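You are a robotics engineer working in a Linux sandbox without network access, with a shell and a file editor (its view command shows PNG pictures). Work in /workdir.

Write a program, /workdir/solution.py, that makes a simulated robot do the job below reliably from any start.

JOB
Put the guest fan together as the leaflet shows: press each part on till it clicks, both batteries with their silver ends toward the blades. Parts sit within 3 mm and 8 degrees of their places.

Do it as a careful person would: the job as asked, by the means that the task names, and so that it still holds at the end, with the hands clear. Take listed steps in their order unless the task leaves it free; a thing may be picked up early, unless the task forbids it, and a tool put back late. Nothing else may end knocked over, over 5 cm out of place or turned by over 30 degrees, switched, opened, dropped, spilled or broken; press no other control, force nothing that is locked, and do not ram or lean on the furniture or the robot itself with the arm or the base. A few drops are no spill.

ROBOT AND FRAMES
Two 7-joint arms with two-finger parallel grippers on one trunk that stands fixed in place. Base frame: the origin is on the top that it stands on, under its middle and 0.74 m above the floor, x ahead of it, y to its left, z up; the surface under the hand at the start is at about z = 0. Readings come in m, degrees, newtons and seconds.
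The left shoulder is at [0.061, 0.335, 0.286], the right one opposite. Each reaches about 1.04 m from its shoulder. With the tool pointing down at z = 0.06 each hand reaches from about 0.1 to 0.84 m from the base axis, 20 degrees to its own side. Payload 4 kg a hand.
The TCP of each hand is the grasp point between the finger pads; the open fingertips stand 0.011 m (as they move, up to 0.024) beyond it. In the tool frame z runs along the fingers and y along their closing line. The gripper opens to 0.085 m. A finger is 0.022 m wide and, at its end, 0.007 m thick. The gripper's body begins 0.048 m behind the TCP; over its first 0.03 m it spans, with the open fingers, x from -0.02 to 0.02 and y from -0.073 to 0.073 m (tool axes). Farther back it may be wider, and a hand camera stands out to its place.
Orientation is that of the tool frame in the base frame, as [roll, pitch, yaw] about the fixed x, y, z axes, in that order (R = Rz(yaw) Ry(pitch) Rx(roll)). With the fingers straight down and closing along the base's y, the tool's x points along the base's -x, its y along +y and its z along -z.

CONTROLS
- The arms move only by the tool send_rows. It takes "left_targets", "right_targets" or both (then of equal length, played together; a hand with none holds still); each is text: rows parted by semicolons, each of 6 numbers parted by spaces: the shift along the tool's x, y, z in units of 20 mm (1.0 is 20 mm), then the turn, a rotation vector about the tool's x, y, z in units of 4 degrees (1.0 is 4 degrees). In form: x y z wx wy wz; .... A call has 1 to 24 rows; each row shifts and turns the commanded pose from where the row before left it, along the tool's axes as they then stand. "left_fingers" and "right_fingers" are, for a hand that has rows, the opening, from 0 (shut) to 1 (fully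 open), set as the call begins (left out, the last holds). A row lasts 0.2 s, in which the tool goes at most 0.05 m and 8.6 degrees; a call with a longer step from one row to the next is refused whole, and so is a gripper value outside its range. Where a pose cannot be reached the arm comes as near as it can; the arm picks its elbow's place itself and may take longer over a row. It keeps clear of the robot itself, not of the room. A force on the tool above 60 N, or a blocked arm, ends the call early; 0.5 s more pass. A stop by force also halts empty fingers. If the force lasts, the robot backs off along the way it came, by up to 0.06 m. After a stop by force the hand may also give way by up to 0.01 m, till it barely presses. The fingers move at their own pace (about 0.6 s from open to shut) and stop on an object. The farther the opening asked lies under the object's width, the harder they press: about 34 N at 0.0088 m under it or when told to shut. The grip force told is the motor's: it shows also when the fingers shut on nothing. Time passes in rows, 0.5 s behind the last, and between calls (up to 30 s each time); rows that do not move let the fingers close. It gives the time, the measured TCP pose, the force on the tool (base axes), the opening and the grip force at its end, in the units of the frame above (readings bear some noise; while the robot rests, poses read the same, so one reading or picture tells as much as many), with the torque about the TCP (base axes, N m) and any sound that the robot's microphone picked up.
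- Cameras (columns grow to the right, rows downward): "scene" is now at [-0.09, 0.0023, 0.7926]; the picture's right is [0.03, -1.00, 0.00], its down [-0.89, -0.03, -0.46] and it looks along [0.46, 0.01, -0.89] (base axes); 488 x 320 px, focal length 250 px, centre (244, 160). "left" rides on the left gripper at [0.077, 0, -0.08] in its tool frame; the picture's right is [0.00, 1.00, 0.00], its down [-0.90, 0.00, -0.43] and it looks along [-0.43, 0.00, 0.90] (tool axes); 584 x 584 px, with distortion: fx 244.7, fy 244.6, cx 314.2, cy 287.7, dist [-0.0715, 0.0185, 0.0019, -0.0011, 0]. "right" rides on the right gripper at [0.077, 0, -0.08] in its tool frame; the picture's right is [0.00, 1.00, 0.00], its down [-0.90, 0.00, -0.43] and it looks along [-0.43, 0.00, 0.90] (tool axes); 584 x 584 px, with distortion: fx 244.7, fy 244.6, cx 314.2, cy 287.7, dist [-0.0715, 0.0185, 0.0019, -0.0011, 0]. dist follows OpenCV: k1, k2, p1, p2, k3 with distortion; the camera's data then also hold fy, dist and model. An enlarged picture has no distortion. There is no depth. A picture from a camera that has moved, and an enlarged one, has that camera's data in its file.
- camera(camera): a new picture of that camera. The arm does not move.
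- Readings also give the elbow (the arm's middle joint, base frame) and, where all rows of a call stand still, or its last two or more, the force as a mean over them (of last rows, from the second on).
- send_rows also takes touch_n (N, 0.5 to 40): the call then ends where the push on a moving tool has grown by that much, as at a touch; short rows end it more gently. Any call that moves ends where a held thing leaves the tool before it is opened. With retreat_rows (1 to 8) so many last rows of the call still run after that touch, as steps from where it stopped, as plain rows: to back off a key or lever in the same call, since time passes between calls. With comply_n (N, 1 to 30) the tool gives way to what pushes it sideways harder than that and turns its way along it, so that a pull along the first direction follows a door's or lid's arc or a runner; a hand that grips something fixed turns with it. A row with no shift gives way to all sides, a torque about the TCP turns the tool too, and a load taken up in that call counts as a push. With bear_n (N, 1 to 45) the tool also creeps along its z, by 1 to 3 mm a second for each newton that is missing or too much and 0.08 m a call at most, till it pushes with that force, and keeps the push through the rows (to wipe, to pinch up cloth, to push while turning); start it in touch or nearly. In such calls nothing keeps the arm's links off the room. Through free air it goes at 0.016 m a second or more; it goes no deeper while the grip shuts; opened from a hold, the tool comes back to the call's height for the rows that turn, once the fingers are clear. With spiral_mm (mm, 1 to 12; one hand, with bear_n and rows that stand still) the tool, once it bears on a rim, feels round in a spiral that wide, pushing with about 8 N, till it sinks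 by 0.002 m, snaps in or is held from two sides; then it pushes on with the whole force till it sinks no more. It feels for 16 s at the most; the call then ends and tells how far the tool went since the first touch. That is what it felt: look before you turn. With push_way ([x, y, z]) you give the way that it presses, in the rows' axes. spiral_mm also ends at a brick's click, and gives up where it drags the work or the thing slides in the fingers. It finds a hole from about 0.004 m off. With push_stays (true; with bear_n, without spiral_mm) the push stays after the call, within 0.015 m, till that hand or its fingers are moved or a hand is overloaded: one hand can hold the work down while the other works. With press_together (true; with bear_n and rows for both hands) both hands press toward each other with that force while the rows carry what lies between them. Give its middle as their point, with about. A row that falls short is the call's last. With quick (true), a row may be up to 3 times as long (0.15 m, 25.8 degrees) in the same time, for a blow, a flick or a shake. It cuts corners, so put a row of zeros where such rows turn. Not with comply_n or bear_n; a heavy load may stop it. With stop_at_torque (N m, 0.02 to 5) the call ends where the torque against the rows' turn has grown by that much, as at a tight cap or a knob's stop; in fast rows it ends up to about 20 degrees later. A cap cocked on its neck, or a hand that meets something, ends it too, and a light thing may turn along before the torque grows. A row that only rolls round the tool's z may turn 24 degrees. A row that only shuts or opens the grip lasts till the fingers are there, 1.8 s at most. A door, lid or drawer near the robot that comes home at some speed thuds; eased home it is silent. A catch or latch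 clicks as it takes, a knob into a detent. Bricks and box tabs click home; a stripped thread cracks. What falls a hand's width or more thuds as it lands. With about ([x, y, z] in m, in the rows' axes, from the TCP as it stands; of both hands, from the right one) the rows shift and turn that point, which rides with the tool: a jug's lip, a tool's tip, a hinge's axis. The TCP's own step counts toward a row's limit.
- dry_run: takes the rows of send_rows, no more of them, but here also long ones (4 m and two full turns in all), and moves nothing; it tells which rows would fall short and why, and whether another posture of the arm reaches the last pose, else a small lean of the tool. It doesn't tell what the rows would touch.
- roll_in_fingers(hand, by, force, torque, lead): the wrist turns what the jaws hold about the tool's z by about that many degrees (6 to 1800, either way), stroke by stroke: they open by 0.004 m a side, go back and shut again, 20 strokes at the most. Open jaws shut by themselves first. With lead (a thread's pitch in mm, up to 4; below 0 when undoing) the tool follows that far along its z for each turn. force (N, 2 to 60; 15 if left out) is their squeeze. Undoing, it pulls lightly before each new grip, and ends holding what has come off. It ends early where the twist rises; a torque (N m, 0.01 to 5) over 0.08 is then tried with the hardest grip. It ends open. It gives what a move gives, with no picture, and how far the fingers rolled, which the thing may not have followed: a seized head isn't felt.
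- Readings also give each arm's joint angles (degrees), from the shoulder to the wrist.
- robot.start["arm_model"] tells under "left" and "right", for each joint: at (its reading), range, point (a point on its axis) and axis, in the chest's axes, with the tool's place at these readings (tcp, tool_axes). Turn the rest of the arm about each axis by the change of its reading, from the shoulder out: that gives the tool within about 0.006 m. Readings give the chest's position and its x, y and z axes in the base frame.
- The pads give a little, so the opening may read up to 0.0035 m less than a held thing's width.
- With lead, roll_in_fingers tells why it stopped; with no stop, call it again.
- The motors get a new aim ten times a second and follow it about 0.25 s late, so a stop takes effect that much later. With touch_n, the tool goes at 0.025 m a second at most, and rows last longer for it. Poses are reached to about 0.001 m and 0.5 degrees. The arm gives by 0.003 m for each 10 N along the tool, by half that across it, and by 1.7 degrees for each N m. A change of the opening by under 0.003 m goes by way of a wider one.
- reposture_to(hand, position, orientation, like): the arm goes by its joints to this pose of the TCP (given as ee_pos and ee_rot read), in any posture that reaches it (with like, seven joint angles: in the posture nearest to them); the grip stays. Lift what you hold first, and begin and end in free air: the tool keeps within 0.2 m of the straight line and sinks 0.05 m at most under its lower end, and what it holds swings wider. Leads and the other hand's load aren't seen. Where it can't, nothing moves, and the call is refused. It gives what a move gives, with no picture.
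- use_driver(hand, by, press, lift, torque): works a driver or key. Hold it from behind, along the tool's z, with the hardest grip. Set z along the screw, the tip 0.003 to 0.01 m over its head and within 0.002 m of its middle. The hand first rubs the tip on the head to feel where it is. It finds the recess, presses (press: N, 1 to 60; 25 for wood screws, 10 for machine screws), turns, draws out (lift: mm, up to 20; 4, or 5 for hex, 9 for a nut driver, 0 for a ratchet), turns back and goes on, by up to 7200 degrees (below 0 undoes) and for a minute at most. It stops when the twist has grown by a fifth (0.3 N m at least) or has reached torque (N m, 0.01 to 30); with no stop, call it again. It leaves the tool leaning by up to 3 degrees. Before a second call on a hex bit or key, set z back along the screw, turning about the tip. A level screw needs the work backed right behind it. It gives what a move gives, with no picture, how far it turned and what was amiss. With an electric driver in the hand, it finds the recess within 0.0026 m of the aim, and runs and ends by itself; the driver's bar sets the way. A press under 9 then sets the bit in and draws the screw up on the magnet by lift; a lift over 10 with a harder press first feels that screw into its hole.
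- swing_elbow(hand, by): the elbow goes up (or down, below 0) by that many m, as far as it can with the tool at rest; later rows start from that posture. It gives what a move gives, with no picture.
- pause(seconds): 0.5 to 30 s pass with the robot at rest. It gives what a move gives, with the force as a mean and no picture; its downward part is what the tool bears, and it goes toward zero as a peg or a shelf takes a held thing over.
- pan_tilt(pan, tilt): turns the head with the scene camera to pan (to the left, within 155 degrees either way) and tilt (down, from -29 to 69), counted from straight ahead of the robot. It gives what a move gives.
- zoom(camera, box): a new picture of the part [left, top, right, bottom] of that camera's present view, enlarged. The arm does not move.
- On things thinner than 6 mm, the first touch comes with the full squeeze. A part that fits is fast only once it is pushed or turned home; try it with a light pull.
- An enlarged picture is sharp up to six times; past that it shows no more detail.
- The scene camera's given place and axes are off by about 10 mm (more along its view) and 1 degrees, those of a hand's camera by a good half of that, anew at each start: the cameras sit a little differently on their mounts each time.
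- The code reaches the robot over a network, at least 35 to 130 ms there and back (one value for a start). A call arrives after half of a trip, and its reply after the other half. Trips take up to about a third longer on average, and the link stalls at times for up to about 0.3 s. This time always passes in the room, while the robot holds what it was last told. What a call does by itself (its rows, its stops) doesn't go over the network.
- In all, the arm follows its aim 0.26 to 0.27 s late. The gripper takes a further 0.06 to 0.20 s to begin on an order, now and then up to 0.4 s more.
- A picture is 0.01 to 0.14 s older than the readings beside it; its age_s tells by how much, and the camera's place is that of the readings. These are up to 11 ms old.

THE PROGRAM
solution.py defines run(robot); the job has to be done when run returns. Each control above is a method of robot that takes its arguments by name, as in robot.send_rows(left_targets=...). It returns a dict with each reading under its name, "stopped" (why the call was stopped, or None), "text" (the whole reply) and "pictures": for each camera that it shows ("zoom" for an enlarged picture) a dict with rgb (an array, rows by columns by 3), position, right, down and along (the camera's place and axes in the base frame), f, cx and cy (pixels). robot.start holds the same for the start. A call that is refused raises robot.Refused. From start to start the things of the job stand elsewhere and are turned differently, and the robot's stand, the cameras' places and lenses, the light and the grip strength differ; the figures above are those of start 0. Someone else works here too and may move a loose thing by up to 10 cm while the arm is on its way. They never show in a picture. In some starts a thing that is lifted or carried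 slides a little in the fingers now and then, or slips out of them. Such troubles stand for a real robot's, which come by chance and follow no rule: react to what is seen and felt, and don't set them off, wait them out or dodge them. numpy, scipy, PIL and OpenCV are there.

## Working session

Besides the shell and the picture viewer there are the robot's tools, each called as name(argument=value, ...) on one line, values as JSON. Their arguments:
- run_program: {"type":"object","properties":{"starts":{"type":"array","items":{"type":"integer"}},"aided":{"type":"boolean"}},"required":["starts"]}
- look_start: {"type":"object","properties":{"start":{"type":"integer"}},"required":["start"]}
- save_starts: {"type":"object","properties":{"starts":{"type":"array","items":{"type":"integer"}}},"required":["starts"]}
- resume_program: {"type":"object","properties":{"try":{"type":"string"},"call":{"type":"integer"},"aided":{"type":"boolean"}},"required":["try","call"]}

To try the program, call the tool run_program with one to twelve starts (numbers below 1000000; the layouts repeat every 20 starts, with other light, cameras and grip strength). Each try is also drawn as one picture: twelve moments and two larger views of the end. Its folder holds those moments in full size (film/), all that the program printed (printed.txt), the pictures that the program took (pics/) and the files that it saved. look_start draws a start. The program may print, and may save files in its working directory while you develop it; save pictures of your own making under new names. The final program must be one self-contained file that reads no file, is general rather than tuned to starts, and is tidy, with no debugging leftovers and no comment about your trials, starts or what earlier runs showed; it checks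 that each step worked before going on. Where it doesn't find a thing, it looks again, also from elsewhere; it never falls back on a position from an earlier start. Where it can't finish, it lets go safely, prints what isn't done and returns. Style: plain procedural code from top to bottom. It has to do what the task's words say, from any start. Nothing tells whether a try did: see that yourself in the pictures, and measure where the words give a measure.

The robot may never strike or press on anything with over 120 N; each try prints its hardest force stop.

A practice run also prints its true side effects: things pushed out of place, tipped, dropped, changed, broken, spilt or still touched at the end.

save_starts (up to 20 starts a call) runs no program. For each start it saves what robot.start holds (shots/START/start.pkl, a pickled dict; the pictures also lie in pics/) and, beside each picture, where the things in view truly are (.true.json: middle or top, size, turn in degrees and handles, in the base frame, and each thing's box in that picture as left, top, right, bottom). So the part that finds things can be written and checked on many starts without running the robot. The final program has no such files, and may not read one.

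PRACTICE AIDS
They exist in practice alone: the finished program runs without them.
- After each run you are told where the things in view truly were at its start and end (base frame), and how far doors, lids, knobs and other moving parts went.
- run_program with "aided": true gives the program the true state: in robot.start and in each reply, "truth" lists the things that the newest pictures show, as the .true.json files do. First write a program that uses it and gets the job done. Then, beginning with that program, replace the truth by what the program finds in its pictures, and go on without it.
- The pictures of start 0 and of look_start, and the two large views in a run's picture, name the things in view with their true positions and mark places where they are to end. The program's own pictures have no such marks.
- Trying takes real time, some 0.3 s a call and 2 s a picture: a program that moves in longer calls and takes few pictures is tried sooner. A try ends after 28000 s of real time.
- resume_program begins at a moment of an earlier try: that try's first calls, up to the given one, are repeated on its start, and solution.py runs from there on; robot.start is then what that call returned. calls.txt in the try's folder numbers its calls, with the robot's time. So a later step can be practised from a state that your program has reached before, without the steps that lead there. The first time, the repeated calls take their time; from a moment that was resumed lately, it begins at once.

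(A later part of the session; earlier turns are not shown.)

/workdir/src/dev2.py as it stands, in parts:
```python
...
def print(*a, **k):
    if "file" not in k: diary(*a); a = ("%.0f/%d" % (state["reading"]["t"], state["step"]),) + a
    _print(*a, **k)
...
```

```bash
cd /workdir; cat src/p3c.py src/p3e.py src/p3d.py
```

```text
# ---------------------------------------------------------------- measuring from close by

def look(hand, kind, pose, margin):
    picture = close_up(hand, placed(pose, SHAPES[kind]["points"][::7]), margin)
    log("part", picture, kind=kind, guess=pose, hand=hand, margin=margin)
    return picture


def on_rim(kind, pose):
    """Whether a part at this pose reaches over the rim of a tray."""
    foot = placed(pose, FOOTPRINTS[kind])
    beyond = [(abs(placed(inverse(tray), foot)[:, :2]) - TRAY_HALF).max(1) for tray in trays()]
    return any(distances.min() < -0.008 and distances.max() > 0.003 for distances in beyond)


def lies_well(kind, pose):
    """Whether a part at this pose stands upright on the bare table or on a tray's floor."""
    return tilt_of(pose) < 6 and abs(pose[0][2] - floor_at(pose[0])) < 0.006 and not on_rim(kind, pose) \
        and np.linalg.norm((pose[0] - state["body"][0])[:2]) > 0.052


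def level_guesses(picture, guess):
    """The poses on the table or on a tray's floor that look from this camera as the guess does."""
    floors = {floor_at(guess[0] + 0.02 * towards(angle)) for angle in range(0, 360, 45)} if len(trays()) == 2 else (0.0, TRAY_FLOOR)
    return [(ray_to_plane(picture, project(picture, guess[0]), height), turn("z", heading(guess[1][:, 0]))) for height in floors]


def measure_part(kind, guess, picture):
    """The pose of a loose part that stands near the guess."""
    swing = {"rotor": 5, "battery": 8, "cover": 4}.get(kind, 0)
    fits = [locate([picture], SHAPES[kind], start, 0.028, swing, [0.002, 0.002, 0.0003, 0, 0, swing / 2]) for start in level_guesses(picture, guess)]
    (agreement,), pose = max(fits, key=lambda fit: fit[0][0] - 10 * abs(fit[1][0][2] - guess[0][2]))
    log_fit(kind, [agreement], pose)
    if agreement < 0.45:
        state["mistaken"].append((kind, guess[0]))
        raise Trouble("the %s is not where it was" % kind)
    if kind == "battery" and silver_end_first(picture, pose)[1][:, 0] @ pose[1][:, 0] < 0:
        raise Trouble("the battery lies the other way round")
    return pose


def confirm_part(kind, guess, pictures):
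    """A loose part's exact pose from these pictures, the last of them taken from just over it."""
    if len(pictures) > 1:
        freedom = [0.002, 0.002, 0.0003, 0, 0, kind in ("rotor", "battery", "cover")]
        fits = [refine(pictures, SHAPES[kind], start, freedom) for start in level_guesses(pictures[0], guess)]
    else:
        fits = [refine(pictures, SHAPES[kind], guess, [0.001, 0.001, 0.0003, 0, 0, 0], (guess[0], np.eye(3)))]
    pose, agreement = max(fits, key=lambda fit: sum(fit[1]) - 20 * abs(fit[0][0][2] - guess[0][2]))
    log_fit(kind, agreement, pose)
    if agreement[-1] < 0.28:
        raise Trouble("the %s is no longer where it was" % kind)
    return pose


def held_model_pose(tool):
    """Where the held part's shape lies with the tool at this pose."""
    return spun(chain(tool, state["held"]["in_hand"]), -state["held"]["spin"])


def past_held(picture):
    """The picture with the held part among the things that stand in the way."""
    if state["held"]:
        picture["in_front"].append((held_model_pose(picture["tool"]), SHAPES[state["held"]["kind"]]["planes"]))
    return picture


def viewpoint(hand, tool):
    """A pose near this one, and turned like it, from which the hand's camera sees much of the fan."""
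    model, points, choices = fan_shape(state["step"]), obstacles(), []
    seat = np.array([STEPS[state["step"]][1], 0, 0])
    camera_side = heading(tool[1][:, 0])
    for distance, side in [(0.0, 0)] + [(distance, side) for distance in (0.045, 0.085, 0.125) for side in range(0, 360, 30)]:
        pose = (tool[0] + distance * towards(camera_side + side), tool[1])
        seen = contour(past_held(hand_view(hand, pose)), model, state["body"])[0]
        cost = strain(hand, pose) + 8 * distance
        if state["held"]:
            legs = [between(state["aim"][hand], pose, 12), between(pose, tool, 8)]
            cost += 6 * exposure(legs[0], points) + 12 * exposure(legs[1], points) + 4 * (tallest_under(pose, points) > 0)
        choices.append((np.exp(-np.linalg.norm(seen - seat, axis=1) / 0.15).sum(), cost, pose))
    most = max(choice[0] for choice in choices) + 1
    return min(choices, key=lambda choice: choice[1] - 15 * choice[0] / most)[2]


def measure_body(hand, tool):
    """Look at the fan from near this pose of the hand and find just where it lies."""
    travel(hand, viewpoint(hand, tool), rest=2)
    model = fan_shape(state["step"])
    picture = past_held(close_up(hand, placed(state["body"], model["points"][::20]), 0.02))
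    log("body", picture, hand=hand)
    agreement, pose = locate([picture], model, state["body"], 0.03, 5, [0.002, 0.002, 0, 0, 0, 1])
    log_fit("body", agreement, pose)
    if agreement[0] < 0.33:
        state["mistaken"].append(("body", state["body"][0]))
        raise Trouble("the fan is not where it was")
    state["body"] = pose


def check_held(hand):
    """Make sure that the part still sits in the fingers as it did, and measure just how."""
    held = state["held"]
    kind, model = held["kind"], SHAPES[held["kind"]]
    if not holding(hand):
        raise Trouble("the %s is no longer held" % kind)
    picture = close_up(hand, placed(held_model_pose(measured(hand)), model["points"][::7]), 0.01)
    tool = picture["tool"]
    expected, pads = spun(chain(tool, held["as_gripped"]), -held["spin"]), (placed(tool, [0, 0, 0.018]), tool[1])
    log("held", picture, kind=kind, guess=expected, hand=hand)
    freedom = [0.002, 0.001, 0.0005, 0.5, 2, 1.5 * (kind == "rotor")]
    starts = [expected] + [search(picture, model, expected, reach)[1] for reach in (0.002, 0.012)]
    fits = [refine([picture], model, start, freedom, pads) for start in starts]
    pose, (agreement,) = max(fits, key=lambda fit: fit[1][0] - 10 * np.linalg.norm(fit[0][0] - expected[0]))
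    log_held(kind, agreement, pose, expected, tool)
    in_hand = chain(inverse(tool), spun(pose, held["spin"]))
    first = held.setdefault("first_seen", in_hand)
    if agreement < 0.3 or np.linalg.norm(pose[0] - expected[0]) > 0.004 or np.linalg.norm(in_hand[0] - first[0]) > 0.0015:
        held["in_hand"] = raised(held["as_gripped"], 0.006 * (first is not in_hand))
        raise Trouble("the %s has slid in the fingers" % kind)
    held["in_hand"] = in_hand


# ---------------------------------------------------------------- finding a part that has fallen

def tilts(angles, spacing):
    """Rotations that tip z over by these angles, towards all sides."""
    counts = [max(1, round(360 * np.sin(np.radians(angle)) / spacing)) for angle in angles]
    return [turn("z", side) @ turn("y", angle) for angle, count in zip(angles, counts) for side in np.arange(count) * 360 / count]


def attitudes(kind):
    """The ways in which a fallen part may be turned."""
    if kind == "guard":
        return tilts((0, 9, 18, 27, 36), 9)
    if kind == "rotor":
        return [R @ turn("z", spin) for R in tilts((0, 14, 28), 14) for spin in range(0, 72, 9)]
    if kind == "battery":
        return [R @ turn("y", 90) for R in tilts((0, 50, 65, 78, 90, 102, 115, 130, 180), 12)]
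    if kind == "cover":
        return [turn("z", yaw) @ turn("y", pitch) @ turn("x", roll)
                for yaw in range(0, 180, 5) for pitch in (-14, 0, 14) for roll in (0, 25, -25, 90, -90, 180)]
    return tilts((0, 22, 45, 68, 90, 112, 135) + (158, 180) * (kind != "motor"), 22)


def middle_of(kind, pose):
    return placed(pose, PARTS[kind]["height"] / 2 * UP)


def lowest_of(kind, pose):
    return float(placed(pose, SHAPES[kind]["points"])[:, 2].min())


def vacant(kind, points):
    """Which of these points lie neither inside the fan (its open head aside) nor inside a part of another kind."""
    things = [(thing["pose"], SHAPES[thing["kind"]]["planes"]) for thing in state["things"] if thing["kind"] not in ("tray", kind)]
    empty = np.ones(points.shape[:-1], bool)
    for pose, solids in things + [(state["body"], fan_shape(state["step"])["planes"][1:])]:
        local = placed(inverse(pose), points)
        for planes in solids:
            empty &= (local @ planes[:, :3].T + planes[:, 3] > -0.001).any(-1)
    return empty


def sweep(views, kind, place, reach, heights, size):
    """The best score and pose for each attitude of a part, with its middle near this place and at one of these heights."""
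    model, span = SHAPES[kind], reach + 0.03 + np.linalg.norm(SHAPES[kind]["points"], axis=1).max()
    x, y = np.meshgrid(*[np.arange(-reach, reach + 1e-6, size)] * 2)
    grids = [np.stack([place[0] + x, place[1] + y, np.full_like(x, height)], -1) for height in heights]
    radius, free, tops = int(1.4 * reach / size), np.array([vacant(kind, grid) for grid in grids]), []
    for view in views:
        beyond = ray_to_plane(view, project(view, np.r_[place[:2], np.mean(heights)]), 0.0)
        top = from_above([view], (beyond[0] - span, beyond[0] + span), (beyond[1] - span, beyond[1] + span))
        colour = colour_masks(top).get(COLOURS.get(kind), np.ones(top["rgb"].shape[:2]))
        gates = [0.3 + 0.7 * cv2.remap(share(colour, 4), project(top, grid).astype(np.float32), None, cv2.INTER_LINEAR) for grid in grids]
        top = resampled(top, np.zeros(3), size)
        maps = [cv2.blur(strength, (2, 2)) for strength in edge_maps(top, np.pad(top["tensor"], ((radius, radius), (radius, radius), (0, 0))))]
        shifts = [(project(top, grid) - project(top, np.r_[place[:2], grid[0, 0, 2]]) + radius).astype(np.float32) for grid in grids]
        tops.append((dict(top, in_front=[]), maps, gates, shifts))
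    fits = []
    for R in attitudes(kind):
        foot = -PARTS[kind]["height"] / 2 * R[:, 2]
        levels = [level for level, height in enumerate(heights) if -0.005 < height + lowest_of(kind, (foot, R)) < 0.058]
        totals = np.zeros((len(heights),) + x.shape, np.float32)
        for top, maps, gates, shifts in tops:
            points, _, normals = contour(top, model, (np.r_[place[:2], np.mean(heights)] + foot, R))
            points, normals = points[::len(points) // 60 + 1], normals[::len(points) // 60 + 1]
            for level in levels:
                pixels = np.clip(project(top, placed((np.r_[place[:2], heights[level]] + foot, R), points)), 0, min(top["rgb"].shape[:2]) - 1)
                totals[level] += gates[level] * cv2.remap(shift_scores(maps, pixels, normals, radius), shifts[level], None, cv2.INTER_LINEAR)
        totals *= free
        level, row, column = np.unravel_index(totals.argmax(), totals.shape)
        fits.append((float(totals.max()) / len(views), (grids[level][row, column] + foot, R)))
    return sorted(fits, key=lambda fit: -fit[0])


def socket_agrees(view, kind, pose):
    """Whether a cap shows a dark socket at its foot and none at its top, as far as this view can tell."""
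    facing = pose[1][:, 2] @ unit(view["position"] - pose[0])
    if not kind.endswith("cap") or abs(facing) < 0.45:
        return True
    face = PARTS[kind]["height"] * (facing > 0)
    light = view["rgb"].sum(2)
    inner, outer = (np.percentile(sampled(view, light, placed(pose, circle(radius, face))), 25) for radius in (0.0025, 0.0046 + 0.0012 * (facing < 0)))
    return (inner < 0.8 * outer) == (facing < 0)


def turned_about_middle(kind, pose, R):
    return middle_of(kind, pose) - PARTS[kind]["height"] / 2 * R[:, 2], R


def lies_flat(kind, pose):
    """Whether a part is turned so that it would stay so on a level floor."""
    tilt = tilt_of(pose)
    if kind == "cover":
        return abs(pose[1][2]).max() > 0.985
    if kind == "battery":
        return not 0.15 < abs(pose[1][2, 0]) < 0.985
    if kind in ("guard", "rotor"):
        return not 10 < tilt < 140
    return tilt < 10 or abs(tilt - 90) < 10 or tilt > 170


def can_rest(kind, pose):
    """Whether a part can stay at this pose: flat on the table or on a tray, or else leaning on another thing."""
    lowest = lowest_of(kind, pose)
    if lowest < -0.004 or lies_flat(kind, pose) and lowest < floor_at(pose[0]) + 0.006:
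        return lowest >= -0.004
    others = near(obstacles(but_kind=kind), pose[0], 0.1)
    return np.linalg.norm(placed(pose, SHAPES[kind]["points"][::3])[:, None] - others, axis=2).min(initial=1.0) < 0.01


def polished(views, kind, pose):
    """A rough pose drawn onto the edges of these views, and how well it then agrees."""
    freedom = [0.002] * 3 + [8 * (kind != "battery"), 8, 4 * (kind in ("battery", "cover", "rotor"))]
    for size in (0.0005, 0.00025):
        pose, agreement = refine(views, SHAPES[kind], pose, freedom, (middle_of(kind, pose), pose[1]), size)
    score = np.mean([a * (1 if socket_agrees(view, kind, pose) else 0.75) for a, view in zip(agreement, views)])
    return score * (1 if can_rest(kind, pose) else 0.6), pose


def squared_up(pose):
    """The axes of this pose, tipped so that the steepest of them stands upright."""
    steepest = pose[1][:, abs(pose[1][2]).argmax()]
    return Rotation.align_vectors([UP], [steepest * np.sign(steepest[2])])[0].as_matrix() @ pose[1]


def fallen_pose(views, kind, place, reach):
    """How well a part that lies anyhow near this place agrees with these views, and its pose."""
    middles = []
    for _, pose in sweep(views, kind, place, reach, np.arange(0.006, 0.07, 0.007), 0.002):
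        if len(middles) < 2 and all(np.linalg.norm(middle_of(kind, pose) - other) > 0.012 for other in middles):
            middles.append(middle_of(kind, pose))
    fits = []
    for middle in middles:
        rough = [pose for _, pose in sweep(views, kind, middle, 0.008, middle[2] + np.arange(-0.006, 0.007, 0.003), 0.001)[:6]]
        standing = (np.r_[middle[:2], floor_at(middle)], turn("z", heading(rough[0][1][:, 0])))
        fits += [polished(views, kind, pose) for pose in rough + [search(views[0], SHAPES[kind], standing, 0.008)[1]]]
    pose = max(fits, key=lambda fit: fit[0])[1]
    fits += [polished(views, kind, turned_about_middle(kind, pose, axes @ turn("y", flip))) for axes in (pose[1], squared_up(pose)) for flip in (0, 180)]
    score, pose = max(fits, key=lambda fit: fit[0])
    R = pose[1]
    if kind == "battery":
        R = turn("z", heading(R[:, 0])) @ turn("y", -np.degrees(np.arcsin(R[2, 0])))
    elif kind not in ("rotor", "cover"):
        R = turn("z", heading(R[:, 2])) @ turn("y", tilt_of(pose))
    return score * vacant(kind, middle_of(kind, pose)), turned_about_middle(kind, pose, R)


# ---------------------------------------------------------------- surveying the table

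def patch_from_above(camera, view, xs, ys):
    """A part of the table seen from above, joined from an enlarged picture for each cell of this grid."""
    cells = [block(x0 - 0.015, x1 + 0.015, y0 - 0.015, y1 + 0.015, 0, 0.01) for x0, x1 in zip(xs, xs[1:]) for y0, y1 in zip(ys, ys[1:])]
    tiles = [enlarge(camera, view, cell) for cell in cells]
    if camera in HANDS:
        tiles = [on_hand(camera, tile) for tile in tiles]
    picture = from_above(tiles, (xs[0] - 0.02, xs[-1] + 0.02), (ys[0] - 0.02, ys[-1] + 0.02))
    log("top", picture)
    return picture


def pose_over(point, distance):
    """The hand and its easiest pose for having this point before its camera."""
    choices = []
    for hand in HANDS:
        for spin in range(-90, 91, 30):
            for lean in (0, 12, 25):
                R = tool_axes(heading(point - SHOULDER[hand]) + 180 + spin, lean)
                camera = chain((np.zeros(3), R), camera_in_tool(hand))
                pose = (point - camera[0] - distance * camera[1][:, 2], R)
                choices.append((strain(hand, pose) + abs(spin) / 60 + (25 - lean) / 25 + np.linalg.norm(point - SHOULDER[hand]), hand, pose))
    return min(choices, key=lambda choice: choice[0])[1:]


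def survey():
    """Find all that lies on the table with the scene camera, and correct that by a hand's look at the fan."""
    for hand in HANDS:
        park(hand)
    call("pan_tilt", pan=0, tilt=62)
    view = call("camera", camera="scene")["pictures"]["scene"]
    find_all(patch_from_above("scene", view, np.linspace(0.04, 0.65, 4), np.linspace(-0.62, 0.62, 5)))
    from_afar = state["body"]
    if len(state["mounts"]) == len(HANDS):
        measure_body(*pose_over(placed(from_afar, [0.07, 0, 0]), 0.24))
    for hand in HANDS:
        if hand not in state["mounts"]:
            calibrate(hand)
    error = chain(state["body"], inverse(from_afar))
    for thing in state["things"]:
        thing["pose"] = chain(error, thing["pose"])
    state["hints"] = {kind: [placed(error, place) for place in places] for kind, places in state["hints"].items()}
    if state["leaflet"] is not None:
        state["leaflet"] = chain(error, state["leaflet"])
    log_survey()


def look_over(kind, middle):
    """The places in a patch of the table at which a hand's camera sees something like this part."""
    hand, pose = pose_over(middle, 0.33)
    travel(hand, pose, opening=FULL_OPENING, rest=2)
    xs, ys = (middle[axis] + np.array([-0.19, 0, 0.19]) for axis in (0, 1))
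    picture = patch_from_above(hand, hand_view(hand, measured(hand)), xs, ys)
    masks = colour_masks(picture)
    if state["leaflet"] is not None:
        paint_out(picture, masks["free"], placed(state["leaflet"], LEAFLET_CORNERS * [0.6, 1, 0.6]), 8)
    known = len(state["things"])
    find_loose(picture, masks, [kind])
    return [middle_of(kind, thing["pose"]) for thing in state["things"][known:]]


def examine(kind, place):
    """Look at a place from three sides. Returns the part of this kind that lies there, however it lies, or None."""
    point = np.r_[place[:2], 0.025]
    options = {hand: [pose_facing(hand, point, 0.2, *way) for way in ((-60, 0), (0, -10), (60, 0))] for hand in HANDS}
    hand = min(HANDS, key=lambda hand: sum(min(cost, 15) for cost, _ in options[hand]) + state["parked"][hand])
    poses, views = [pose for cost, pose in options[hand] if cost < 15], []
    if len(poses) < 2:
        return None
    for pose in poses:
        travel(hand, pose, opening=FULL_OPENING, rest=2)
        views.append(close_up(hand, point[None], 0.055 + sum(PARTS[kind]["plan"])))
        log("fall", views[-1], kind=kind, point=point, hand=hand, things=list(state["things"]))
    agreement, pose = fallen_pose(views, kind, point, 0.05)
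    log_fit("fallen " + kind, [agreement], pose)
    if agreement < (0.47 if lies_well(kind, pose) else 0.52):
        return None
    if lies_well(kind, pose):
        pose = (np.r_[pose[0][:2], floor_at(pose[0])], turn("z", heading(pose[1][:, 0])))
    same = [thing for thing in state["things"] if thing["kind"] == kind]
    if same and (not missing(kind) or min(apart(thing["pose"], pose) for thing in same) < 0.03):
        nearest = min(same, key=lambda thing: apart(thing["pose"], pose))
        state["things"] = [thing for thing in state["things"] if thing is not nearest]
    state["things"].append(dict(kind=kind, pose=pose))
    return state["things"][-1]


def search_for(kind):
    """Look closely wherever a part of this kind may be, first near where it was last. Returns it, or None."""
    last = state["last_place"]
    seen = [middle_of(kind, thing["pose"]) for thing in state["things"] if thing["kind"] == kind]
    ranked = [(np.linalg.norm(place - last) - 0.1 - 0.3 * (not missing(kind)), place) for place in seen] + [(0.0, last)]
    ranked += [(0.1 * np.linalg.norm(place - last) - 0.08, place) for place in state["hints"]["new"]]
    on_fan = placed(state["body"], [[along, 0, 0.02] for along in (0, 0.09, 0.16)])
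    ranked += [(0.5 * np.linalg.norm(place - last), place) for place in on_fan if missing(kind)]
    ranked += [(0.1 + np.linalg.norm(place - last), place) for place in state["hints"].get(kind, [])]
    places, done = [place for _, place in sorted(ranked, key=lambda entry: entry[0])], []
    patches = [np.array([x, y, 0.0]) for x in (0.2, 0.43) for y in (-0.36, 0.0, 0.36)]
    patches.sort(key=lambda patch: np.linalg.norm(patch - last))
    while places or patches and missing(kind):
        if not places:
            places = look_over(kind, patches.pop(0))
            continue
        place = places.pop(0)
        if all(np.linalg.norm((place - other)[:2]) > 0.03 for other in done):
            done.append(place)
            thing = examine(kind, place)
            if thing:
                return thing
    return None
```

```bash
cd /workdir; grep -n -i "trying\|plan\|heard\|thud" runs/038_start124/diary.txt | cut -c1-200 | head -20; echo; awk '{ if ($1+0 >= 440 && $1+0 <= 510) print }' runs/038_start124/diary.txt | cut -c1-420; ls runs/038_start124; echo; grep -n -B8 -A12 "come over its stem" runs/038_start90/diary.txt | cut -c1-260
```

```text
26:155 1 Trying again: stopped in row 6 (right hand): the held thing left the tool; the commanded pose is now the measured one
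64:334 4 Trying again: stopped in row 9 (right hand): the held thing left the tool; the commanded pose is now the measured one
97:510 6 Trying again: the cover is no longer held
104:546 6 plan cover inf None None None stopover
105:546 6 Trying again: there is no way to grip the cover
112:589 6 plan cover inf None None None stopover
113:589 6 Trying again: there is no way to grip the cover
120:631 6 plan cover inf None None None stopover
121:631 6 Trying again: there is no way to grip the cover
128:674 6 plan cover 29.4 left ('tipped', array([ 0.26,  0.97, -0.  ]), 0, -0.004) 0 stopover
130:702 6 Trying again: the cover is no longer where it was
137:739 6 plan cover inf None None None stopover
138:739 6 Trying again: there is no way to grip the cover
145:782 6 plan cover inf None None None stopover
146:782 6 Trying again: there is no way to grip the cover
153:825 6 plan cover inf None None None stopover
154:825 6 Trying again: there is no way to grip the cover
161:868 6 plan cover inf None None None stopover
162:868 6 Trying again: there is no way to grip the cover
169:910 6 plan cover inf None None None stopover

449 6 fit cover [0.8] [ 323.4 -268.1    5.1] yaw178.3 tilt0.0 T[-0.4  0.1 -0.1] yaw-0 tilt0
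451 6 fit cover [0.78 0.79] [ 323.5 -268.2    5.1] yaw178.3 tilt0.0 T[-0.5  0.2 -0.1] yaw-0 tilt0
456 6 held cover 0.74 [-0.4 -0.7 -0.  -0. ] T[-1.1 -1.1  0.5] yaw-1 tilt0 w29.2
463 6 fit body [0.77] [461.2  61.1  -0. ] yaw-104.0 tilt0.0 T[-0.3  0.3  0. ] yaw0 tilt0
463 6 held cover 0.78 [-0.5 -0.7  0.1 -0.1] T[ 0.6 -0.8 -0. ] yaw-0 tilt0 w29.2
463 6 skim 33 [156. -39.  64.]
468 6 held cover 0.79 [-0.6 -0.7  0.2 -0.2] T[ 0.2 -0.9  0.2] yaw-0 tilt0 w28.7
505 6 pressed False right 8.1:1,0,-0 8.1:1,-0,2 8.1:0,1,5 8.1:1,-0,6 8.0:2,-0,9 8.0:1,-0,11 8.0:2,-2,14 7.9:3,-1,14 8.0:2,-1,15 7.8:1,-2,18 7.5:2,-2,19 7.1:3,0,22 7.1:3,-0,21 6.4:3,0,23 5.7:4,-0,24 5.2:3,1,25 5.1:3,-0,25 4.3:2,-0,27 2.2:3,-0,23 1.5:2,1,25 0.8:2,1,24 -0.2:0,3,24 -1.5:-0,2,23 -2.3:-1,3,24 -2.4:-1,3,26 -2.5:-0,1,27 -2.6:1,1,28
510 6 fit body [0.76] [457.6  59.4  -0. ] yaw-104.4 tilt0.0 T[-0.6 -1.3  0. ] yaw0 tilt0
510 6 Trying again: the cover is no longer held
calls.txt
diary.txt
film
film.png
log000_top.pkl
log001_cal.pkl
log002_cal.pkl
log003_cal.pkl
log004_cal.pkl
log005_cal.pkl
log006_cal.pkl
log007_cal.pkl
log008_cal.pkl
log009_cal.pkl
log010_cal.pkl
log011_cal.pkl
log012_cal.pkl
log013_cal.pkl
log014_cal.pkl
log015_cal.pkl
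log016_cal.pkl
log017_part.pkl
log018_part.pkl
log019_held.pkl
log020_body.pkl
log021_held.pkl
log022_held.pkl
log023_part.pkl
log024_part.pkl
log025_held.pkl
log026_body.pkl
log027_held.pkl
log028_top.pkl
log029_body.pkl
log030_fall.pkl
log031_fall.pkl
log032_fall.pkl
log033_part.pkl
log034_part.pkl
log035_held.pkl
log036_body.pkl
log037_held.pkl
log038_held.pkl
log039_part.pkl
log040_part.pkl
log041_held.pkl
log042_body.pkl
log043_held.pkl
log044_held.pkl
log045_part.pkl
log046_part.pkl
log047_held.pkl
log048_body.pkl
log049_held.pkl
log050_held.pkl
log051_part.pkl
log052_part.pkl
log053_held.pkl
log054_top.pkl
log055_body.pkl
log056_fall.pkl
log057_fall.pkl
log058_fall.pkl
log059_part.pkl
log060_part.pkl
log061_held.pkl
log062_body.pkl
log063_held.pkl
log064_held.pkl
log065_part.pkl
log066_part.pkl
log067_held.pkl
log068_body.pkl
log069_held.pkl
log070_held.pkl
log071_part.pkl
log072_part.pkl
log073_held.pkl
log074_body.pkl
log075_held.pkl
log076_held.pkl
log077_body.pkl
log078_top.pkl
log079_body.pkl
log080_fall.pkl
log081_fall.pkl
log082_fall.pkl
log083_top.pkl
log084_body.pkl
log085_fall.pkl
log086_fall.pkl
log087_fall.pkl
log088_top.pkl
log089_body.pkl
log090_fall.pkl
log091_fall.pkl
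log092_fall.pkl
log093_top.pkl
log094_body.pkl
log095_fall.pkl
log096_fall.pkl
log097_fall.pkl
log098_part.pkl
log099_top.pkl
log100_body.pkl
log101_fall.pkl
log102_fall.pkl
log103_fall.pkl
log104_top.pkl
log105_body.pkl
log106_fall.pkl
log107_fall.pkl
log108_fall.pkl
log109_top.pkl
log110_body.pkl
log111_fall.pkl
log112_fall.pkl
log113_fall.pkl
log114_top.pkl
log115_body.pkl
log116_fall.pkl
log117_fall.pkl
log118_fall.pkl
log119_top.pkl
log120_body.pkl
log121_fall.pkl
log122_fall.pkl
log123_fall.pkl
log124_top.pkl
log125_body.pkl
log126_fall.pkl
log127_fall.pkl
log128_fall.pkl
log129_top.pkl
log130_body.pkl
log131_fall.pkl
log132_fall.pkl
log133_fall.pkl
pics
printed.txt
solution.py

73-492 7 fit fallen switch cap [0.85] [ 419.7 -199.5    4.5] yaw-21.4 tilt0.5 
74-500 7 fit switch cap [0.93] [ 419.7 -199.4    5. ] yaw-21.4 tilt0.0 T[ 0.3 -0.6  0. ] yaw-153 tilt0
75-501 7 fit switch cap [0.91 0.86] [ 419.7 -199.3    5. ] yaw-21.4 tilt0.0 T[ 0.3 -0.7 -0. ] yaw-153 tilt0
76-506 7 held switch cap 0.76 [ 0.7  0.2  0.  -0.6] T[ 1.7 -0.  -0.4] yaw-153 tilt1 w14.0
77-513 7 fit body [0.79] [358.7  79.1   0. ] yaw-164.6 tilt0.0 T[-0.2  0.4  0. ] yaw-0 tilt0
78-513 7 held switch cap 0.71 [ 0.7  0.4 -0.1 -0.4] T[ 1.7 -0.1 -0.4] yaw-152 tilt1 w14.0
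79-513 7 skim 44 [105.  77.  64.]
80-520 7 held switch cap 0.64 [ 0.7  0.2  0.  -0.7] T[ 1.4  0.1 -0.4] yaw-152 tilt1 w14.0
81:539 7 Trying again: the switch cap does not come over its stem
82-561 7 found body [(0.77, [377, 54]), (0.77, [377, 54]), (0.4, [445, 70]), (0.31, [240, 22])]
83-561 7 found switch cap [(0.86, [318, -24])]
84-577 7 fit body [0.77] [358.5  79.    0. ] yaw-164.5 tilt0.0 T[-0.2  1.3 -0. ] yaw-0 tilt0
85-577 7 survey [359.  79.   0.] [('tray', [373, -231, 0]), ('tray', [359, 391, 0]), ('switch cap', [300, 0, 0])]
86-588 7 fit fallen switch cap [0.8] [300.4   1.5  -0.1] yaw133.9 tilt1.1 
87-595 7 fit switch cap [0.86] [300.2   1.4  -0. ] yaw133.9 tilt0.0 T[ 0.8 -0.4  0. ] yaw104 tilt0
88-597 7 fit switch cap [0.84 0.63] [300.2   1.4  -0. ] yaw133.9 tilt0.0 T[ 0.8 -0.4  0. ] yaw104 tilt0
89-605 7 held switch cap 0.66 [ 0.6 -0.   0.1 -0.5] T[ 1.6 -0.  -0.2] yaw104 tilt1 w14.1
90-611 7 fit body [0.77] [358.5  79.3   0. ] yaw-164.7 tilt0.0 T[-0.1  1.7 -0. ] yaw-0 tilt0
91-611 7 held switch cap 0.68 [ 0.4 -0.   0.1 -0.5] T[ 1.2  0.  -0.1] yaw104 tilt1 w14.1
92-611 7 skim 44 [107.  74.  64.]
93-617 7 held switch cap 0.62 [ 0.6  0.   0.1 -0.3] T[1.4 0.5 0.4] yaw104 tilt1 w14.1
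```

```bash
cd /workdir; cat src/dev.py src/dev2.py; cat src/x9.py; cat src/x11.py; cat src/p3b.py
```

```text
import pickle
LOG = []
def note(*a):
    print("  %.0f" % state["reading"]["t"], *a)
def log(tag, picture, **more):
    rec = {k: v for k, v in picture.items() if k not in ("rgb", "cache")}
    rec.update(png=cv2.imencode(".png", picture["rgb"][:, :, ::-1])[1], tag=tag, t=state["reading"]["t"], step=state["step"],
               truth=state.get("truth"), body=state["body"], **more)
    if state["held"]: rec["held"] = dict(state["held"])
    with open("log%03d_%s.pkl" % (len(LOG), tag), "wb") as f: pickle.dump(rec, f)
    LOG.append(tag)
_call = call
def call(control, **arguments):
    reply = _call(control, **arguments)
    if "truth" in reply and control in ("camera", "zoom"): state["truth"] = reply["truth"]
    if "left_elbow" in reply:
        for h in HANDS:
            e = reply[h + "_elbow"]
            if (e[2] < 0.3 or abs(e[1]) > 0.5) and not state.get("warned" + h) == state["step"]:
                state["warned" + h] = state["step"]; note("ELBOW", h, e, round(wrist_twist(h, measured(h))))
    for l in reply["text"].splitlines():
        if "reach" in l and control != "swing_elbow": note("TEXT", control, l[:420], [(measured(h)[0] * 1e3).round().tolist() for h in HANDS])
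        if l.startswith("heard") and l.strip() != "heard: snap": note(l, reply["text"].count("heard"))
    return reply


NAMES = {"fan motor": "motor", "five-blade rotor": "rotor", "rotor cap": "rotor cap", "fan guard": "guard", "blue battery": "battery",
         "battery cover": "cover", "switch cap": "switch cap", "fan body": "body"}
DIARY = open("diary.txt", "w")
def diary(*a):
    print("%.0f" % state["reading"]["t"], state["step"], *a, file=DIARY, flush=True)
def truth_near(kind, p):
    out = []
    for t in state.get("truth") or []:
        if NAMES.get(t["name"]) != kind: continue
        u = towards(t["yaw"]); q = np.r_[t["centre"][:2], t["foot_top_z"][0]] - {"body": 0.0725, "rotor": 0.003}.get(kind, 0) * u
        out.append((np.linalg.norm(q - p), q, t))
    return min(out, key=lambda o: o[0])[1:] if out else (None, None)
def versus(kind, pose, axes=np.eye(3)):
    q, t = truth_near(kind, pose[0])
    return "" if t is None else "T%s yaw%.0f tilt%d" % ((axes.T @ (q - pose[0]) * 1e3).round(1), wrap(t["yaw"] - heading(pose[1][:, 0])), t["tilt"])
def log_found(kind, fits):
    diary("found", kind, [(round(a, 2), (q[0][:2] * 1e3).round().astype(int).tolist()) for a, q in sorted(fits, key=lambda f: -f[0])[:4]])
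def log_fit(kind, agreement, pose):
    diary("fit", kind, np.round(agreement, 2), (pose[0] * 1e3).round(1), "yaw%.1f tilt%.1f" % (heading(pose[1][:, 0]), tilt_of(pose)), versus(kind, pose, pose[1] if kind == "body" else np.eye(3)))
def log_held(kind, agreement, pose, expected, tool):
    d = lambda q: np.r_[tool[1].T @ (q[0] - expected[0]) * 1e3, np.degrees(Rotation.from_matrix(tool[1].T @ q[1] @ expected[1].T @ tool[1]).as_rotvec())[1]].round(1)
    diary("held", kind, "%.2f" % agreement, d(pose), versus(kind, expected, tool[1]), "w%.1f" % (reading(state["held"]["hand"], "gripper_width") * 1e3))
def log_survey():
    diary("survey", (state["body"][0] * 1e3).round(), [(t["kind"], (t["pose"][0] * 1e3).round().astype(int).tolist()) for t in state["things"]])
_note, _print, _press = note, print, press
def note(*a):
    diary(*a)
def print(*a, **k):
    if "file" not in k: diary(*a); a = ("%.0f/%d" % (state["reading"]["t"], state["step"]),) + a
    _print(*a, **k)
TRACE = []
def trace(hand, h):
    f = state["body"][1].T @ reading(hand, "wrist_force")
    TRACE.append("%.1f:%.0f,%.0f,%.0f%s" % (h * 1e3, *f, "*" * clicked()))
def press(hand, above_seat):
    TRACE.clear(); r = _press(hand, above_seat); diary("pressed", r, hand, " ".join(TRACE)); return r
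np.set_printoptions(suppress=True)
_settle = settle
def settle(hand, pose, **k):
    try:
        return _settle(hand, pose, **k)
    except Trouble:
        diary("unsettled", hand, "off", ((pose[0] - measured(hand)[0]) * 1e3).round(1), "rot", np.degrees(Rotation.from_matrix(pose[1] @ measured(hand)[1].T).as_rotvec()).round(1),
              "F", reading(hand, "wrist_force"), "q", reading(hand, "joint angles"), "post %.0f" % (post_gap(pose) * 1e3), "z", pose[1][:, 2].round(2), "x", pose[1][:, 0].round(2))
        raise


def views_of(point, kind):
    hand = pose_over(point, 0.2)[0]
    for spin in (-60, 0, 60):
        choices = []
        for give in (0, 20, -20, 40, -40):
            for lean in (0, 12, -10):
                R = tool_axes(heading(point - SHOULDER[hand]) + 180 + spin + give, lean)
                camera = chain((np.zeros(3), R), camera_in_tool(hand))
                pose = (point - camera[0] - 0.2 * camera[1][:, 2], R)
                choices.append((strain(hand, pose) + abs(give) / 20 + abs(lean) / 10, pose))
        cost, pose = min(choices, key=lambda c: c[0])
        if cost > 12: continue
        travel(hand, pose, opening=FULL_OPENING, rest=2)
        picture = close_up(hand, point[None], 0.085)
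        log("fall", picture, kind=kind, point=point, hand=hand, things=list(state["things"]))


def run(robot):
    state.update(robot=robot, reading=robot.start, heard=[], parked=dict.fromkeys(HANDS, False), leaflet=None, body=None,
                 things=[], held=None, failed=[], mistaken=[], last_place=np.zeros(3), step=0, mounts={})
    state["aim"] = {hand: measured(hand) for hand in HANDS}
    rng = np.random.default_rng(int(robot.start["pictures"]["scene"]["rgb"].sum()))
    upto = rng.choice([0, 1, 2, 3, 4, 6], p=[0.25, 0.2, 0.2, 0.1, 0.15, 0.1])
    lost_track, tries = True, 0
    make_safe(); survey(); lost_track = False
    while state["step"] < upto and tries < 3:
        tries += 1
        try:
            if lost_track:
                make_safe()
                survey()
            fit_part(state["step"], lost_track)
            lost_track = False
        except (Trouble, robot.Refused) as trouble:
            lost_track = True
        if clicked():
            state.update(step=state["step"] + 1, heard=[], failed=[], mistaken=[])
            tries = 0
    todo = [t for t in state["things"] if t["kind"] != "tray"]
    first = STEPS[state["step"]][0]
    todo.sort(key=lambda t: (t["kind"] != first, t["kind"] in ("guard", "cover", "rotor"), rng.random()))
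    out = []
    for thing in todo:
        kind = thing["kind"]
        try:
            cost, hand, grip, spin = best_pick(thing, grips_for(kind), [s[0] for s in STEPS].index(kind))
            if cost > 15: continue
            pick_up(hand, thing, grip, spin)
            seat = seat_of([s[0] for s in STEPS].index(kind))[0]
            at = seat * [1, 1, 0] + towards(rng.uniform(0, 360)) * rng.uniform(0.004, 0.03 + np.abs(FOOTPRINTS[kind][:, 0]).max() + 0.02 * (kind in ("motor", "rotor", "rotor cap", "guard")))
            spin = easiest_spin(hand, (at + 0.03 * UP, np.eye(3)), grip, range(0, 360, 30))[1] + rng.uniform(-20, 20)
            if kind in ("cover", "battery") and rng.random() < 0.6:
                spin = heading(state["body"][1][:, 0]) + easiest_seating(hand, grip, [s[0] for s in STEPS].index(kind))[1] + rng.uniform(-25, 25)
            carry(hand, (at, turn("z", spin)))
            set_fingers(hand, grip["width"] + 0.01)
            state["held"] = None
            lift_to(hand, 0.13)
            call("camera", camera=hand)
            q, t = truth_near(kind, at)
            if t is None:
                park(hand); call("camera", camera="scene"); q, t = truth_near(kind, at)
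            if t is None:
                out.append((kind, None)); continue
            c = np.array(t["centre"])
            out.append("%s @%s->%s tilt%d" % (kind, (placed(inverse(state["body"]), at)[:2] * 1e3).round().astype(int).tolist(), (placed(inverse(state["body"]), c) * 1e3).round().astype(int).tolist(), t["tilt"]))
            if np.linalg.norm(c - at) < 0.2:
                views_of(c * [1, 1, 0] + 0.02 * UP + towards(rng.uniform(0, 360)) * rng.uniform(0, 0.02), kind)
        except (Trouble, robot.Refused) as trouble:
            note("trouble", trouble)
            if state["held"]: let_go(state["held"]["hand"])
            lift_to(hand, 0.13)
    make_safe()
    call("pan_tilt", pan=0, tilt=62)
    patch_from_above("scene", call("camera", camera="scene")["pictures"]["scene"], np.linspace(0.04, 0.65, 4), np.linspace(-0.62, 0.62, 5))
    print("; ".join(map(str, out)))

STEPS[:] = [STEPS[6]]
_fit_part = fit_part
def fit_part(step, careful):
    state["n"] = state.get("n", 0) + 1
    if state["n"] > 5: print("GIVING UP"); state["step"] = 1; return
    _fit_part(step, careful)


# ---------------------------------------------------------------- calibrating the hands' cameras

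def red_crosses(picture, expected):
    """The pixels of the two red crosses in the battery bay, or None."""
    rgb = cv2.GaussianBlur(picture["rgb"].astype(np.float32), (0, 0), 0.8) + 2
    redness = np.log(rgb[..., 0] / rgb[..., 1])
    count, labels, stats, middles = cv2.connectedComponentsWithStats((redness - np.median(redness) > 0.5).astype(np.uint8))
    scale = picture["f"] / ((expected.mean(0) - picture["position"]) @ picture["along"])
    spots = []
    for i in range(1, count):
        red, green, blue = np.median(rgb[labels == i], axis=0)
        if 0.5 < stats[i, cv2.CC_STAT_AREA] / scale ** 2 / 28e-6 < 1.7 and blue > 0.6 * green:
            spots.append(middles[i])
    span = np.diff(project(picture, expected), axis=0)[0]
    pairs = [(np.linalg.norm(b - a - span), np.array([a, b])) for a in spots for b in spots]
    miss, pair = min(pairs, key=lambda pair: pair[0], default=(np.inf, None))
    return pair if miss < 0.25 * np.linalg.norm(span) else None


def pose_facing(hand, point, distance, spin, lean, across=0.0, up=0.0):
    """The cost and the easiest pose near this turn and lean that has a point before the hand's camera."""
    position, axes = camera_in_tool(hand)
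    choices = []
    for give in (0, 20, -20, 40, -40):
        for bow in (0, -10, 10):
            R = tool_axes(heading(point - SHOULDER[hand]) + 180 + spin + give, lean + bow)
            pose = (point - R @ (position + [up, across, 0] + distance * axes[:, 2]), R)
            choices.append((strain(hand, pose) + abs(give) / 20 + abs(bow) / 10, pose))
    return min(choices, key=lambda choice: choice[0])


def calibrate(hand):
    """Find how the hand's camera really sits, from views of the red crosses from several sides."""
    crosses, views = placed(state["body"], CROSSES), []
    for view in [(0.24, 0, 10), (0.19, 0, 10, 0.06, 0.04), (0.19, 0, 10, -0.06, 0.04), (0.19, 70, 20, 0, 0.02),
                 (0.24, 70, 5, 0.03), (0.23, 0, 22, 0, 0.06), (0.24, -70, 5, -0.03), (0.19, -70, 20, 0, 0.02)]:
        cost, pose = pose_facing(hand, crosses.mean(0), *view)
        if cost > 8:
            continue
        travel(hand, raised(pose, max(0.0, 0.095 - pose[0][2])), opening=FULL_OPENING, rest=1)
        picture = close_up(hand, crosses, 0.02 if views else 0.045)
        pixels = red_crosses(picture, crosses)
        log("cal", picture, hand=hand, pixels=pixels)
        if pixels is not None:
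            if not views:
                crosses = np.array([ray_to_plane(picture, pixel, CROSSES[0, 2]) for pixel in pixels])
            views.append((picture, pixels))
    if len(views) < 5:
        state["mistaken"].append(("body", state["body"][0]))
        raise Trouble("the %s hand does not see the marks on the fan" % hand)

    def misses(x):
        body = (np.array([x[6], x[7], 0.0]), turn("z", np.degrees(x[8])))
        seen = [(project(corrected(picture, x), placed(body, CROSSES)) - pixels) / picture["f"] * 0.2 for picture, pixels in views]
        return np.r_[np.ravel(seen) / 0.0001, x[:3] / 0.007, x[3:6] / 0.012]

    yaw = heading(crosses[1] - crosses[0])
    head = crosses[0] - turn("z", yaw) @ CROSSES[0]
    solved = least_squares(misses, np.r_[np.zeros(6), head[:2], np.radians(yaw)], x_scale=1e-3, loss="soft_l1")
    if len(views) < 8 or np.sort(abs(solved.fun))[-3] > 3: note("cal", hand, len(views), (solved.x[:6] * 1e3).round(1), "res", np.sort(abs(solved.fun[:-6]))[[len(views) * 2, -3, -1]].round(1))
    if np.sort(abs(solved.fun))[-3] > 5:
        raise Trouble("the views of the %s hand do not agree" % hand)
    state["mounts"][hand] = solved.x[:6]
    state["body"] = (np.array([solved.x[6], solved.x[7], 0.0]), turn("z", np.degrees(solved.x[8])))
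```

```bash
cd /workdir; grep -h " 6 pressed" runs/03[1-8]*/diary.txt | cut -c1-330; cat lg.py; sed -n 1,400p runs/038_start124/calls.txt | grep -n -E "t=? ?4(6[0-9]|7[0-2])" | head -5; head -5 runs/038_start124/calls.txt | cut -c1-300; ls runs/038_start124/film runs/038_start124/pics | head -30
```

```text
450 6 pressed True left 8.1:0,1,0 6.8:0,-0,-1 5.9:-0,-1,1 4.7:-0,-0,-0 3.7:-0,-1,-0 2.3:0,-0,0 1.5:-1,-0,-0 1.2:0,1,2 0.2:-0,0,3* 0.2:-1,0,4* 0.2:-1,-1,6* 0.2:-2,-2,11*
442 6 pressed False right 0.7:1,-0,3 0.7:-1,-0,6 0.7:0,-0,8 0.6:-1,-1,11 0.6:-2,-1,11 0.6:-1,-2,12 0.5:-1,-1,16 0.4:-2,-2,16 0.4:-2,-3,18 0.4:-2,-2,19 0.4:-2,-3,22 0.4:-3,-3,23 0.3:-3,-4,23 0.3:-2,-5,26 0.2:-3,-5,27 0.1:-2,-5,29
476 6 pressed True right 8.4:-0,0,0 8.4:-1,0,2 8.2:-1,1,4 8.0:0,-0,6 7.6:-0,-2,7 7.1:0,-2,7 2.2:-1,-1,-0 1.7:-0,0,1 1.6:-1,0,1 0.5:-1,0,3* 0.5:-1,0,3* 0.5:-1,0,6* 0.5:-1,-1,8*
414 6 pressed True left -0.1:-1,-1,4* 0.1:-1,-0,6* 0.1:-2,0,7*
1030 6 pressed True right 3.2:0,-1,7*
469 6 pressed True left 7.9:1,1,1 6.7:0,1,-0 5.8:-0,0,-1 4.6:-0,-0,-0 3.5:0,-1,-0 3.3:0,-1,0 2.3:-0,1,0 1.1:-1,0,0 0.8:-1,-0,2 -0.1:-2,-1,4* -0.2:-0,-1,6*
420 6 pressed True right 0.3:0,1,3* 0.3:1,1,5* 0.3:3,-0,5* 0.3:1,1,10*
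424 6 pressed True left 8.1:0,0,1 8.1:0,0,2 7.8:-1,1,4 4.6:-0,-0,0 3.4:-0,0,-1 3.1:0,0,-1 2.0:-2,-0,0 1.5:1,-0,0 1.2:-1,1,2 0.5:-0,-1,3* 0.5:-0,-0,5* 0.5:-0,-0,7*
454 6 pressed False right 0.6:-1,1,3 0.5:-0,1,3 0.5:-1,-1,6 0.5:0,-1,8 0.5:0,0,9 0.4:1,-1,11 0.4:-1,-2,13 0.4:-3,-2,14 0.6:-1,-3,16 0.4:-3,-3,19 0.4:-2,-4,21 0.4:-3,-3,22 0.2:-3,-4,24 0.2:-3,-4,26 0.1:-3,-3,26 0.1:-4,-4,28
485 6 pressed False right 0.6:-0,-0,4 0.5:-0,-2,5 0.5:-2,-2,8 0.5:-3,-2,9 0.5:0,-1,10 0.4:-0,-2,12 0.5:-0,-2,14 0.5:-2,-2,16 0.5:-2,-4,17 0.4:-4,-4,19 0.5:-3,-4,21 0.5:-3,-6,24 0.5:-2,-5,23 0.1:-3,-6,27 -0.0:-3,-4,29
508 6 pressed True right 0.7:-1,-1,6* 0.6:-2,-0,6*
442 6 pressed False left 6.0:0,-0,1 5.9:0,0,2 5.8:-0,-0,3 5.5:-1,1,6 5.4:-1,2,9 5.4:-1,-0,9 4.7:-0,1,9 4.7:-1,0,10 4.7:-2,2,13 4.6:-2,0,14 4.6:-2,2,16 4.5:-1,1,18 4.4:-2,2,20 4.4:-2,2,22 4.4:-3,2,23 4.3:-4,2,26 4.3:-4,3,27 4.3:-4,3,29
468 6 pressed True left 5.6:-1,-1,1 5.9:1,-1,3 5.7:0,0,4 5.5:-2,-1,6 5.2:-1,-0,9 5.2:-1,0,8 4.1:-2,-1,7*
505 6 pressed False right 8.1:1,0,-0 8.1:1,-0,2 8.1:0,1,5 8.1:1,-0,6 8.0:2,-0,9 8.0:1,-0,11 8.0:2,-2,14 7.9:3,-1,14 8.0:2,-1,15 7.8:1,-2,18 7.5:2,-2,19 7.1:3,0,22 7.1:3,-0,21 6.4:3,0,23 5.7:4,-0,24 5.2:3,1,25 5.1:3,-0,25 4.3:2,-0,27 2.2:3,-0,23 1.5:2,1,25 0.8:2,1,24 -0.2:0,3,24 -1.5:-0,2,23 -2.3:-1,3,24 -2.4:-1,3,26 -2.5:-0,1,27
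553 6 pressed True left -0.3:-0,-0,5* -0.3:0,-1,8*
424 6 pressed True right 0.6:0,0,3* 0.6:-1,1,7*
451 6 pressed True right 9.0:-0,-0,1 8.2:-0,-0,-1 6.9:-1,1,1 5.8:0,1,-0 6.0:-1,-0,-1 4.8:0,0,0 3.5:0,0,-1 2.8:0,0,1 1.7:-0,0,2* 1.7:-0,-0,2* 1.7:0,-1,6* 1.7:-1,-1,9*
425 6 pressed True right 0.6:1,1,3* 0.6:1,2,6* 0.6:1,2,10*
import pickle,glob,cv2,sys,numpy as np
def load(f):
    r=pickle.load(open(f,'rb'));r['rgb']=cv2.imdecode(r['png'],1)[:,:,::-1].copy();r['file']=f;return r
def sheet(ims,n,sc,out='m.png',labels=None):
    ims=[cv2.resize(i[:,:,::-1],None,fx=sc,fy=sc,interpolation=cv2.INTER_AREA) for i in ims]
    H=max(i.shape[0] for i in ims);W=max(i.shape[1] for i in ims)
    M=np.zeros((H*((len(ims)+n-1)//n),W*n,3),np.uint8)
    for k,i in enumerate(ims):
        if labels: cv2.putText(i,labels[k],(3,12),0,0.42,(0,255,255),1)
        M[k//n*H:k//n*H+i.shape[0],k%n*W:k%n*W+i.shape[1]]=i
    cv2.imwrite(out,M)
if __name__=='__main__':
    run,t0,t1,n,sc=sys.argv[1],float(sys.argv[2]),float(sys.argv[3]),int(sys.argv[4]),float(sys.argv[5])
    R=[load(f) for f in sorted(glob.glob('runs/%s/log*.pkl'%run))];R=[r for r in R if t0<=r['t']<=t1 and r['tag']!='tile']
    sheet([r['rgb'] for r in R],n,sc,labels=['%s %.0f'%(r['file'].split('/')[-1][3:-4],r['t']) for r in R])
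1 1.2 s send_rows
2 9.7 s reposture_to
3 10.9 s send_rows
4 19.1 s reposture_to
5 20.2 s pan_tilt
runs/038_start124/film:
00_0s.png
01_50s.png
02_88s.png
03_147s.png
04_211s.png
05_329s.png
06_454s.png
07_608s.png
08_687s.png
09_800s.png
10_844s.png
11_1013s.png

runs/038_start124/pics:
000_left.json
000_left.png
000_right.json
000_right.png
000_scene.json
000_scene.png
008_scene.json
008_scene.png
009_zoom.json
009_zoom.png
010_zoom.json
010_zoom.png
011_zoom.json
011_zoom.png
012_zoom.json
```

```bash
cd /workdir; python lg.py 038_start124 455 512 2 0.9; python - <<'E'
from PIL import Image
print(Image.open('/workdir/m.png').size)
E
```

```text
(1052, 1578)
```

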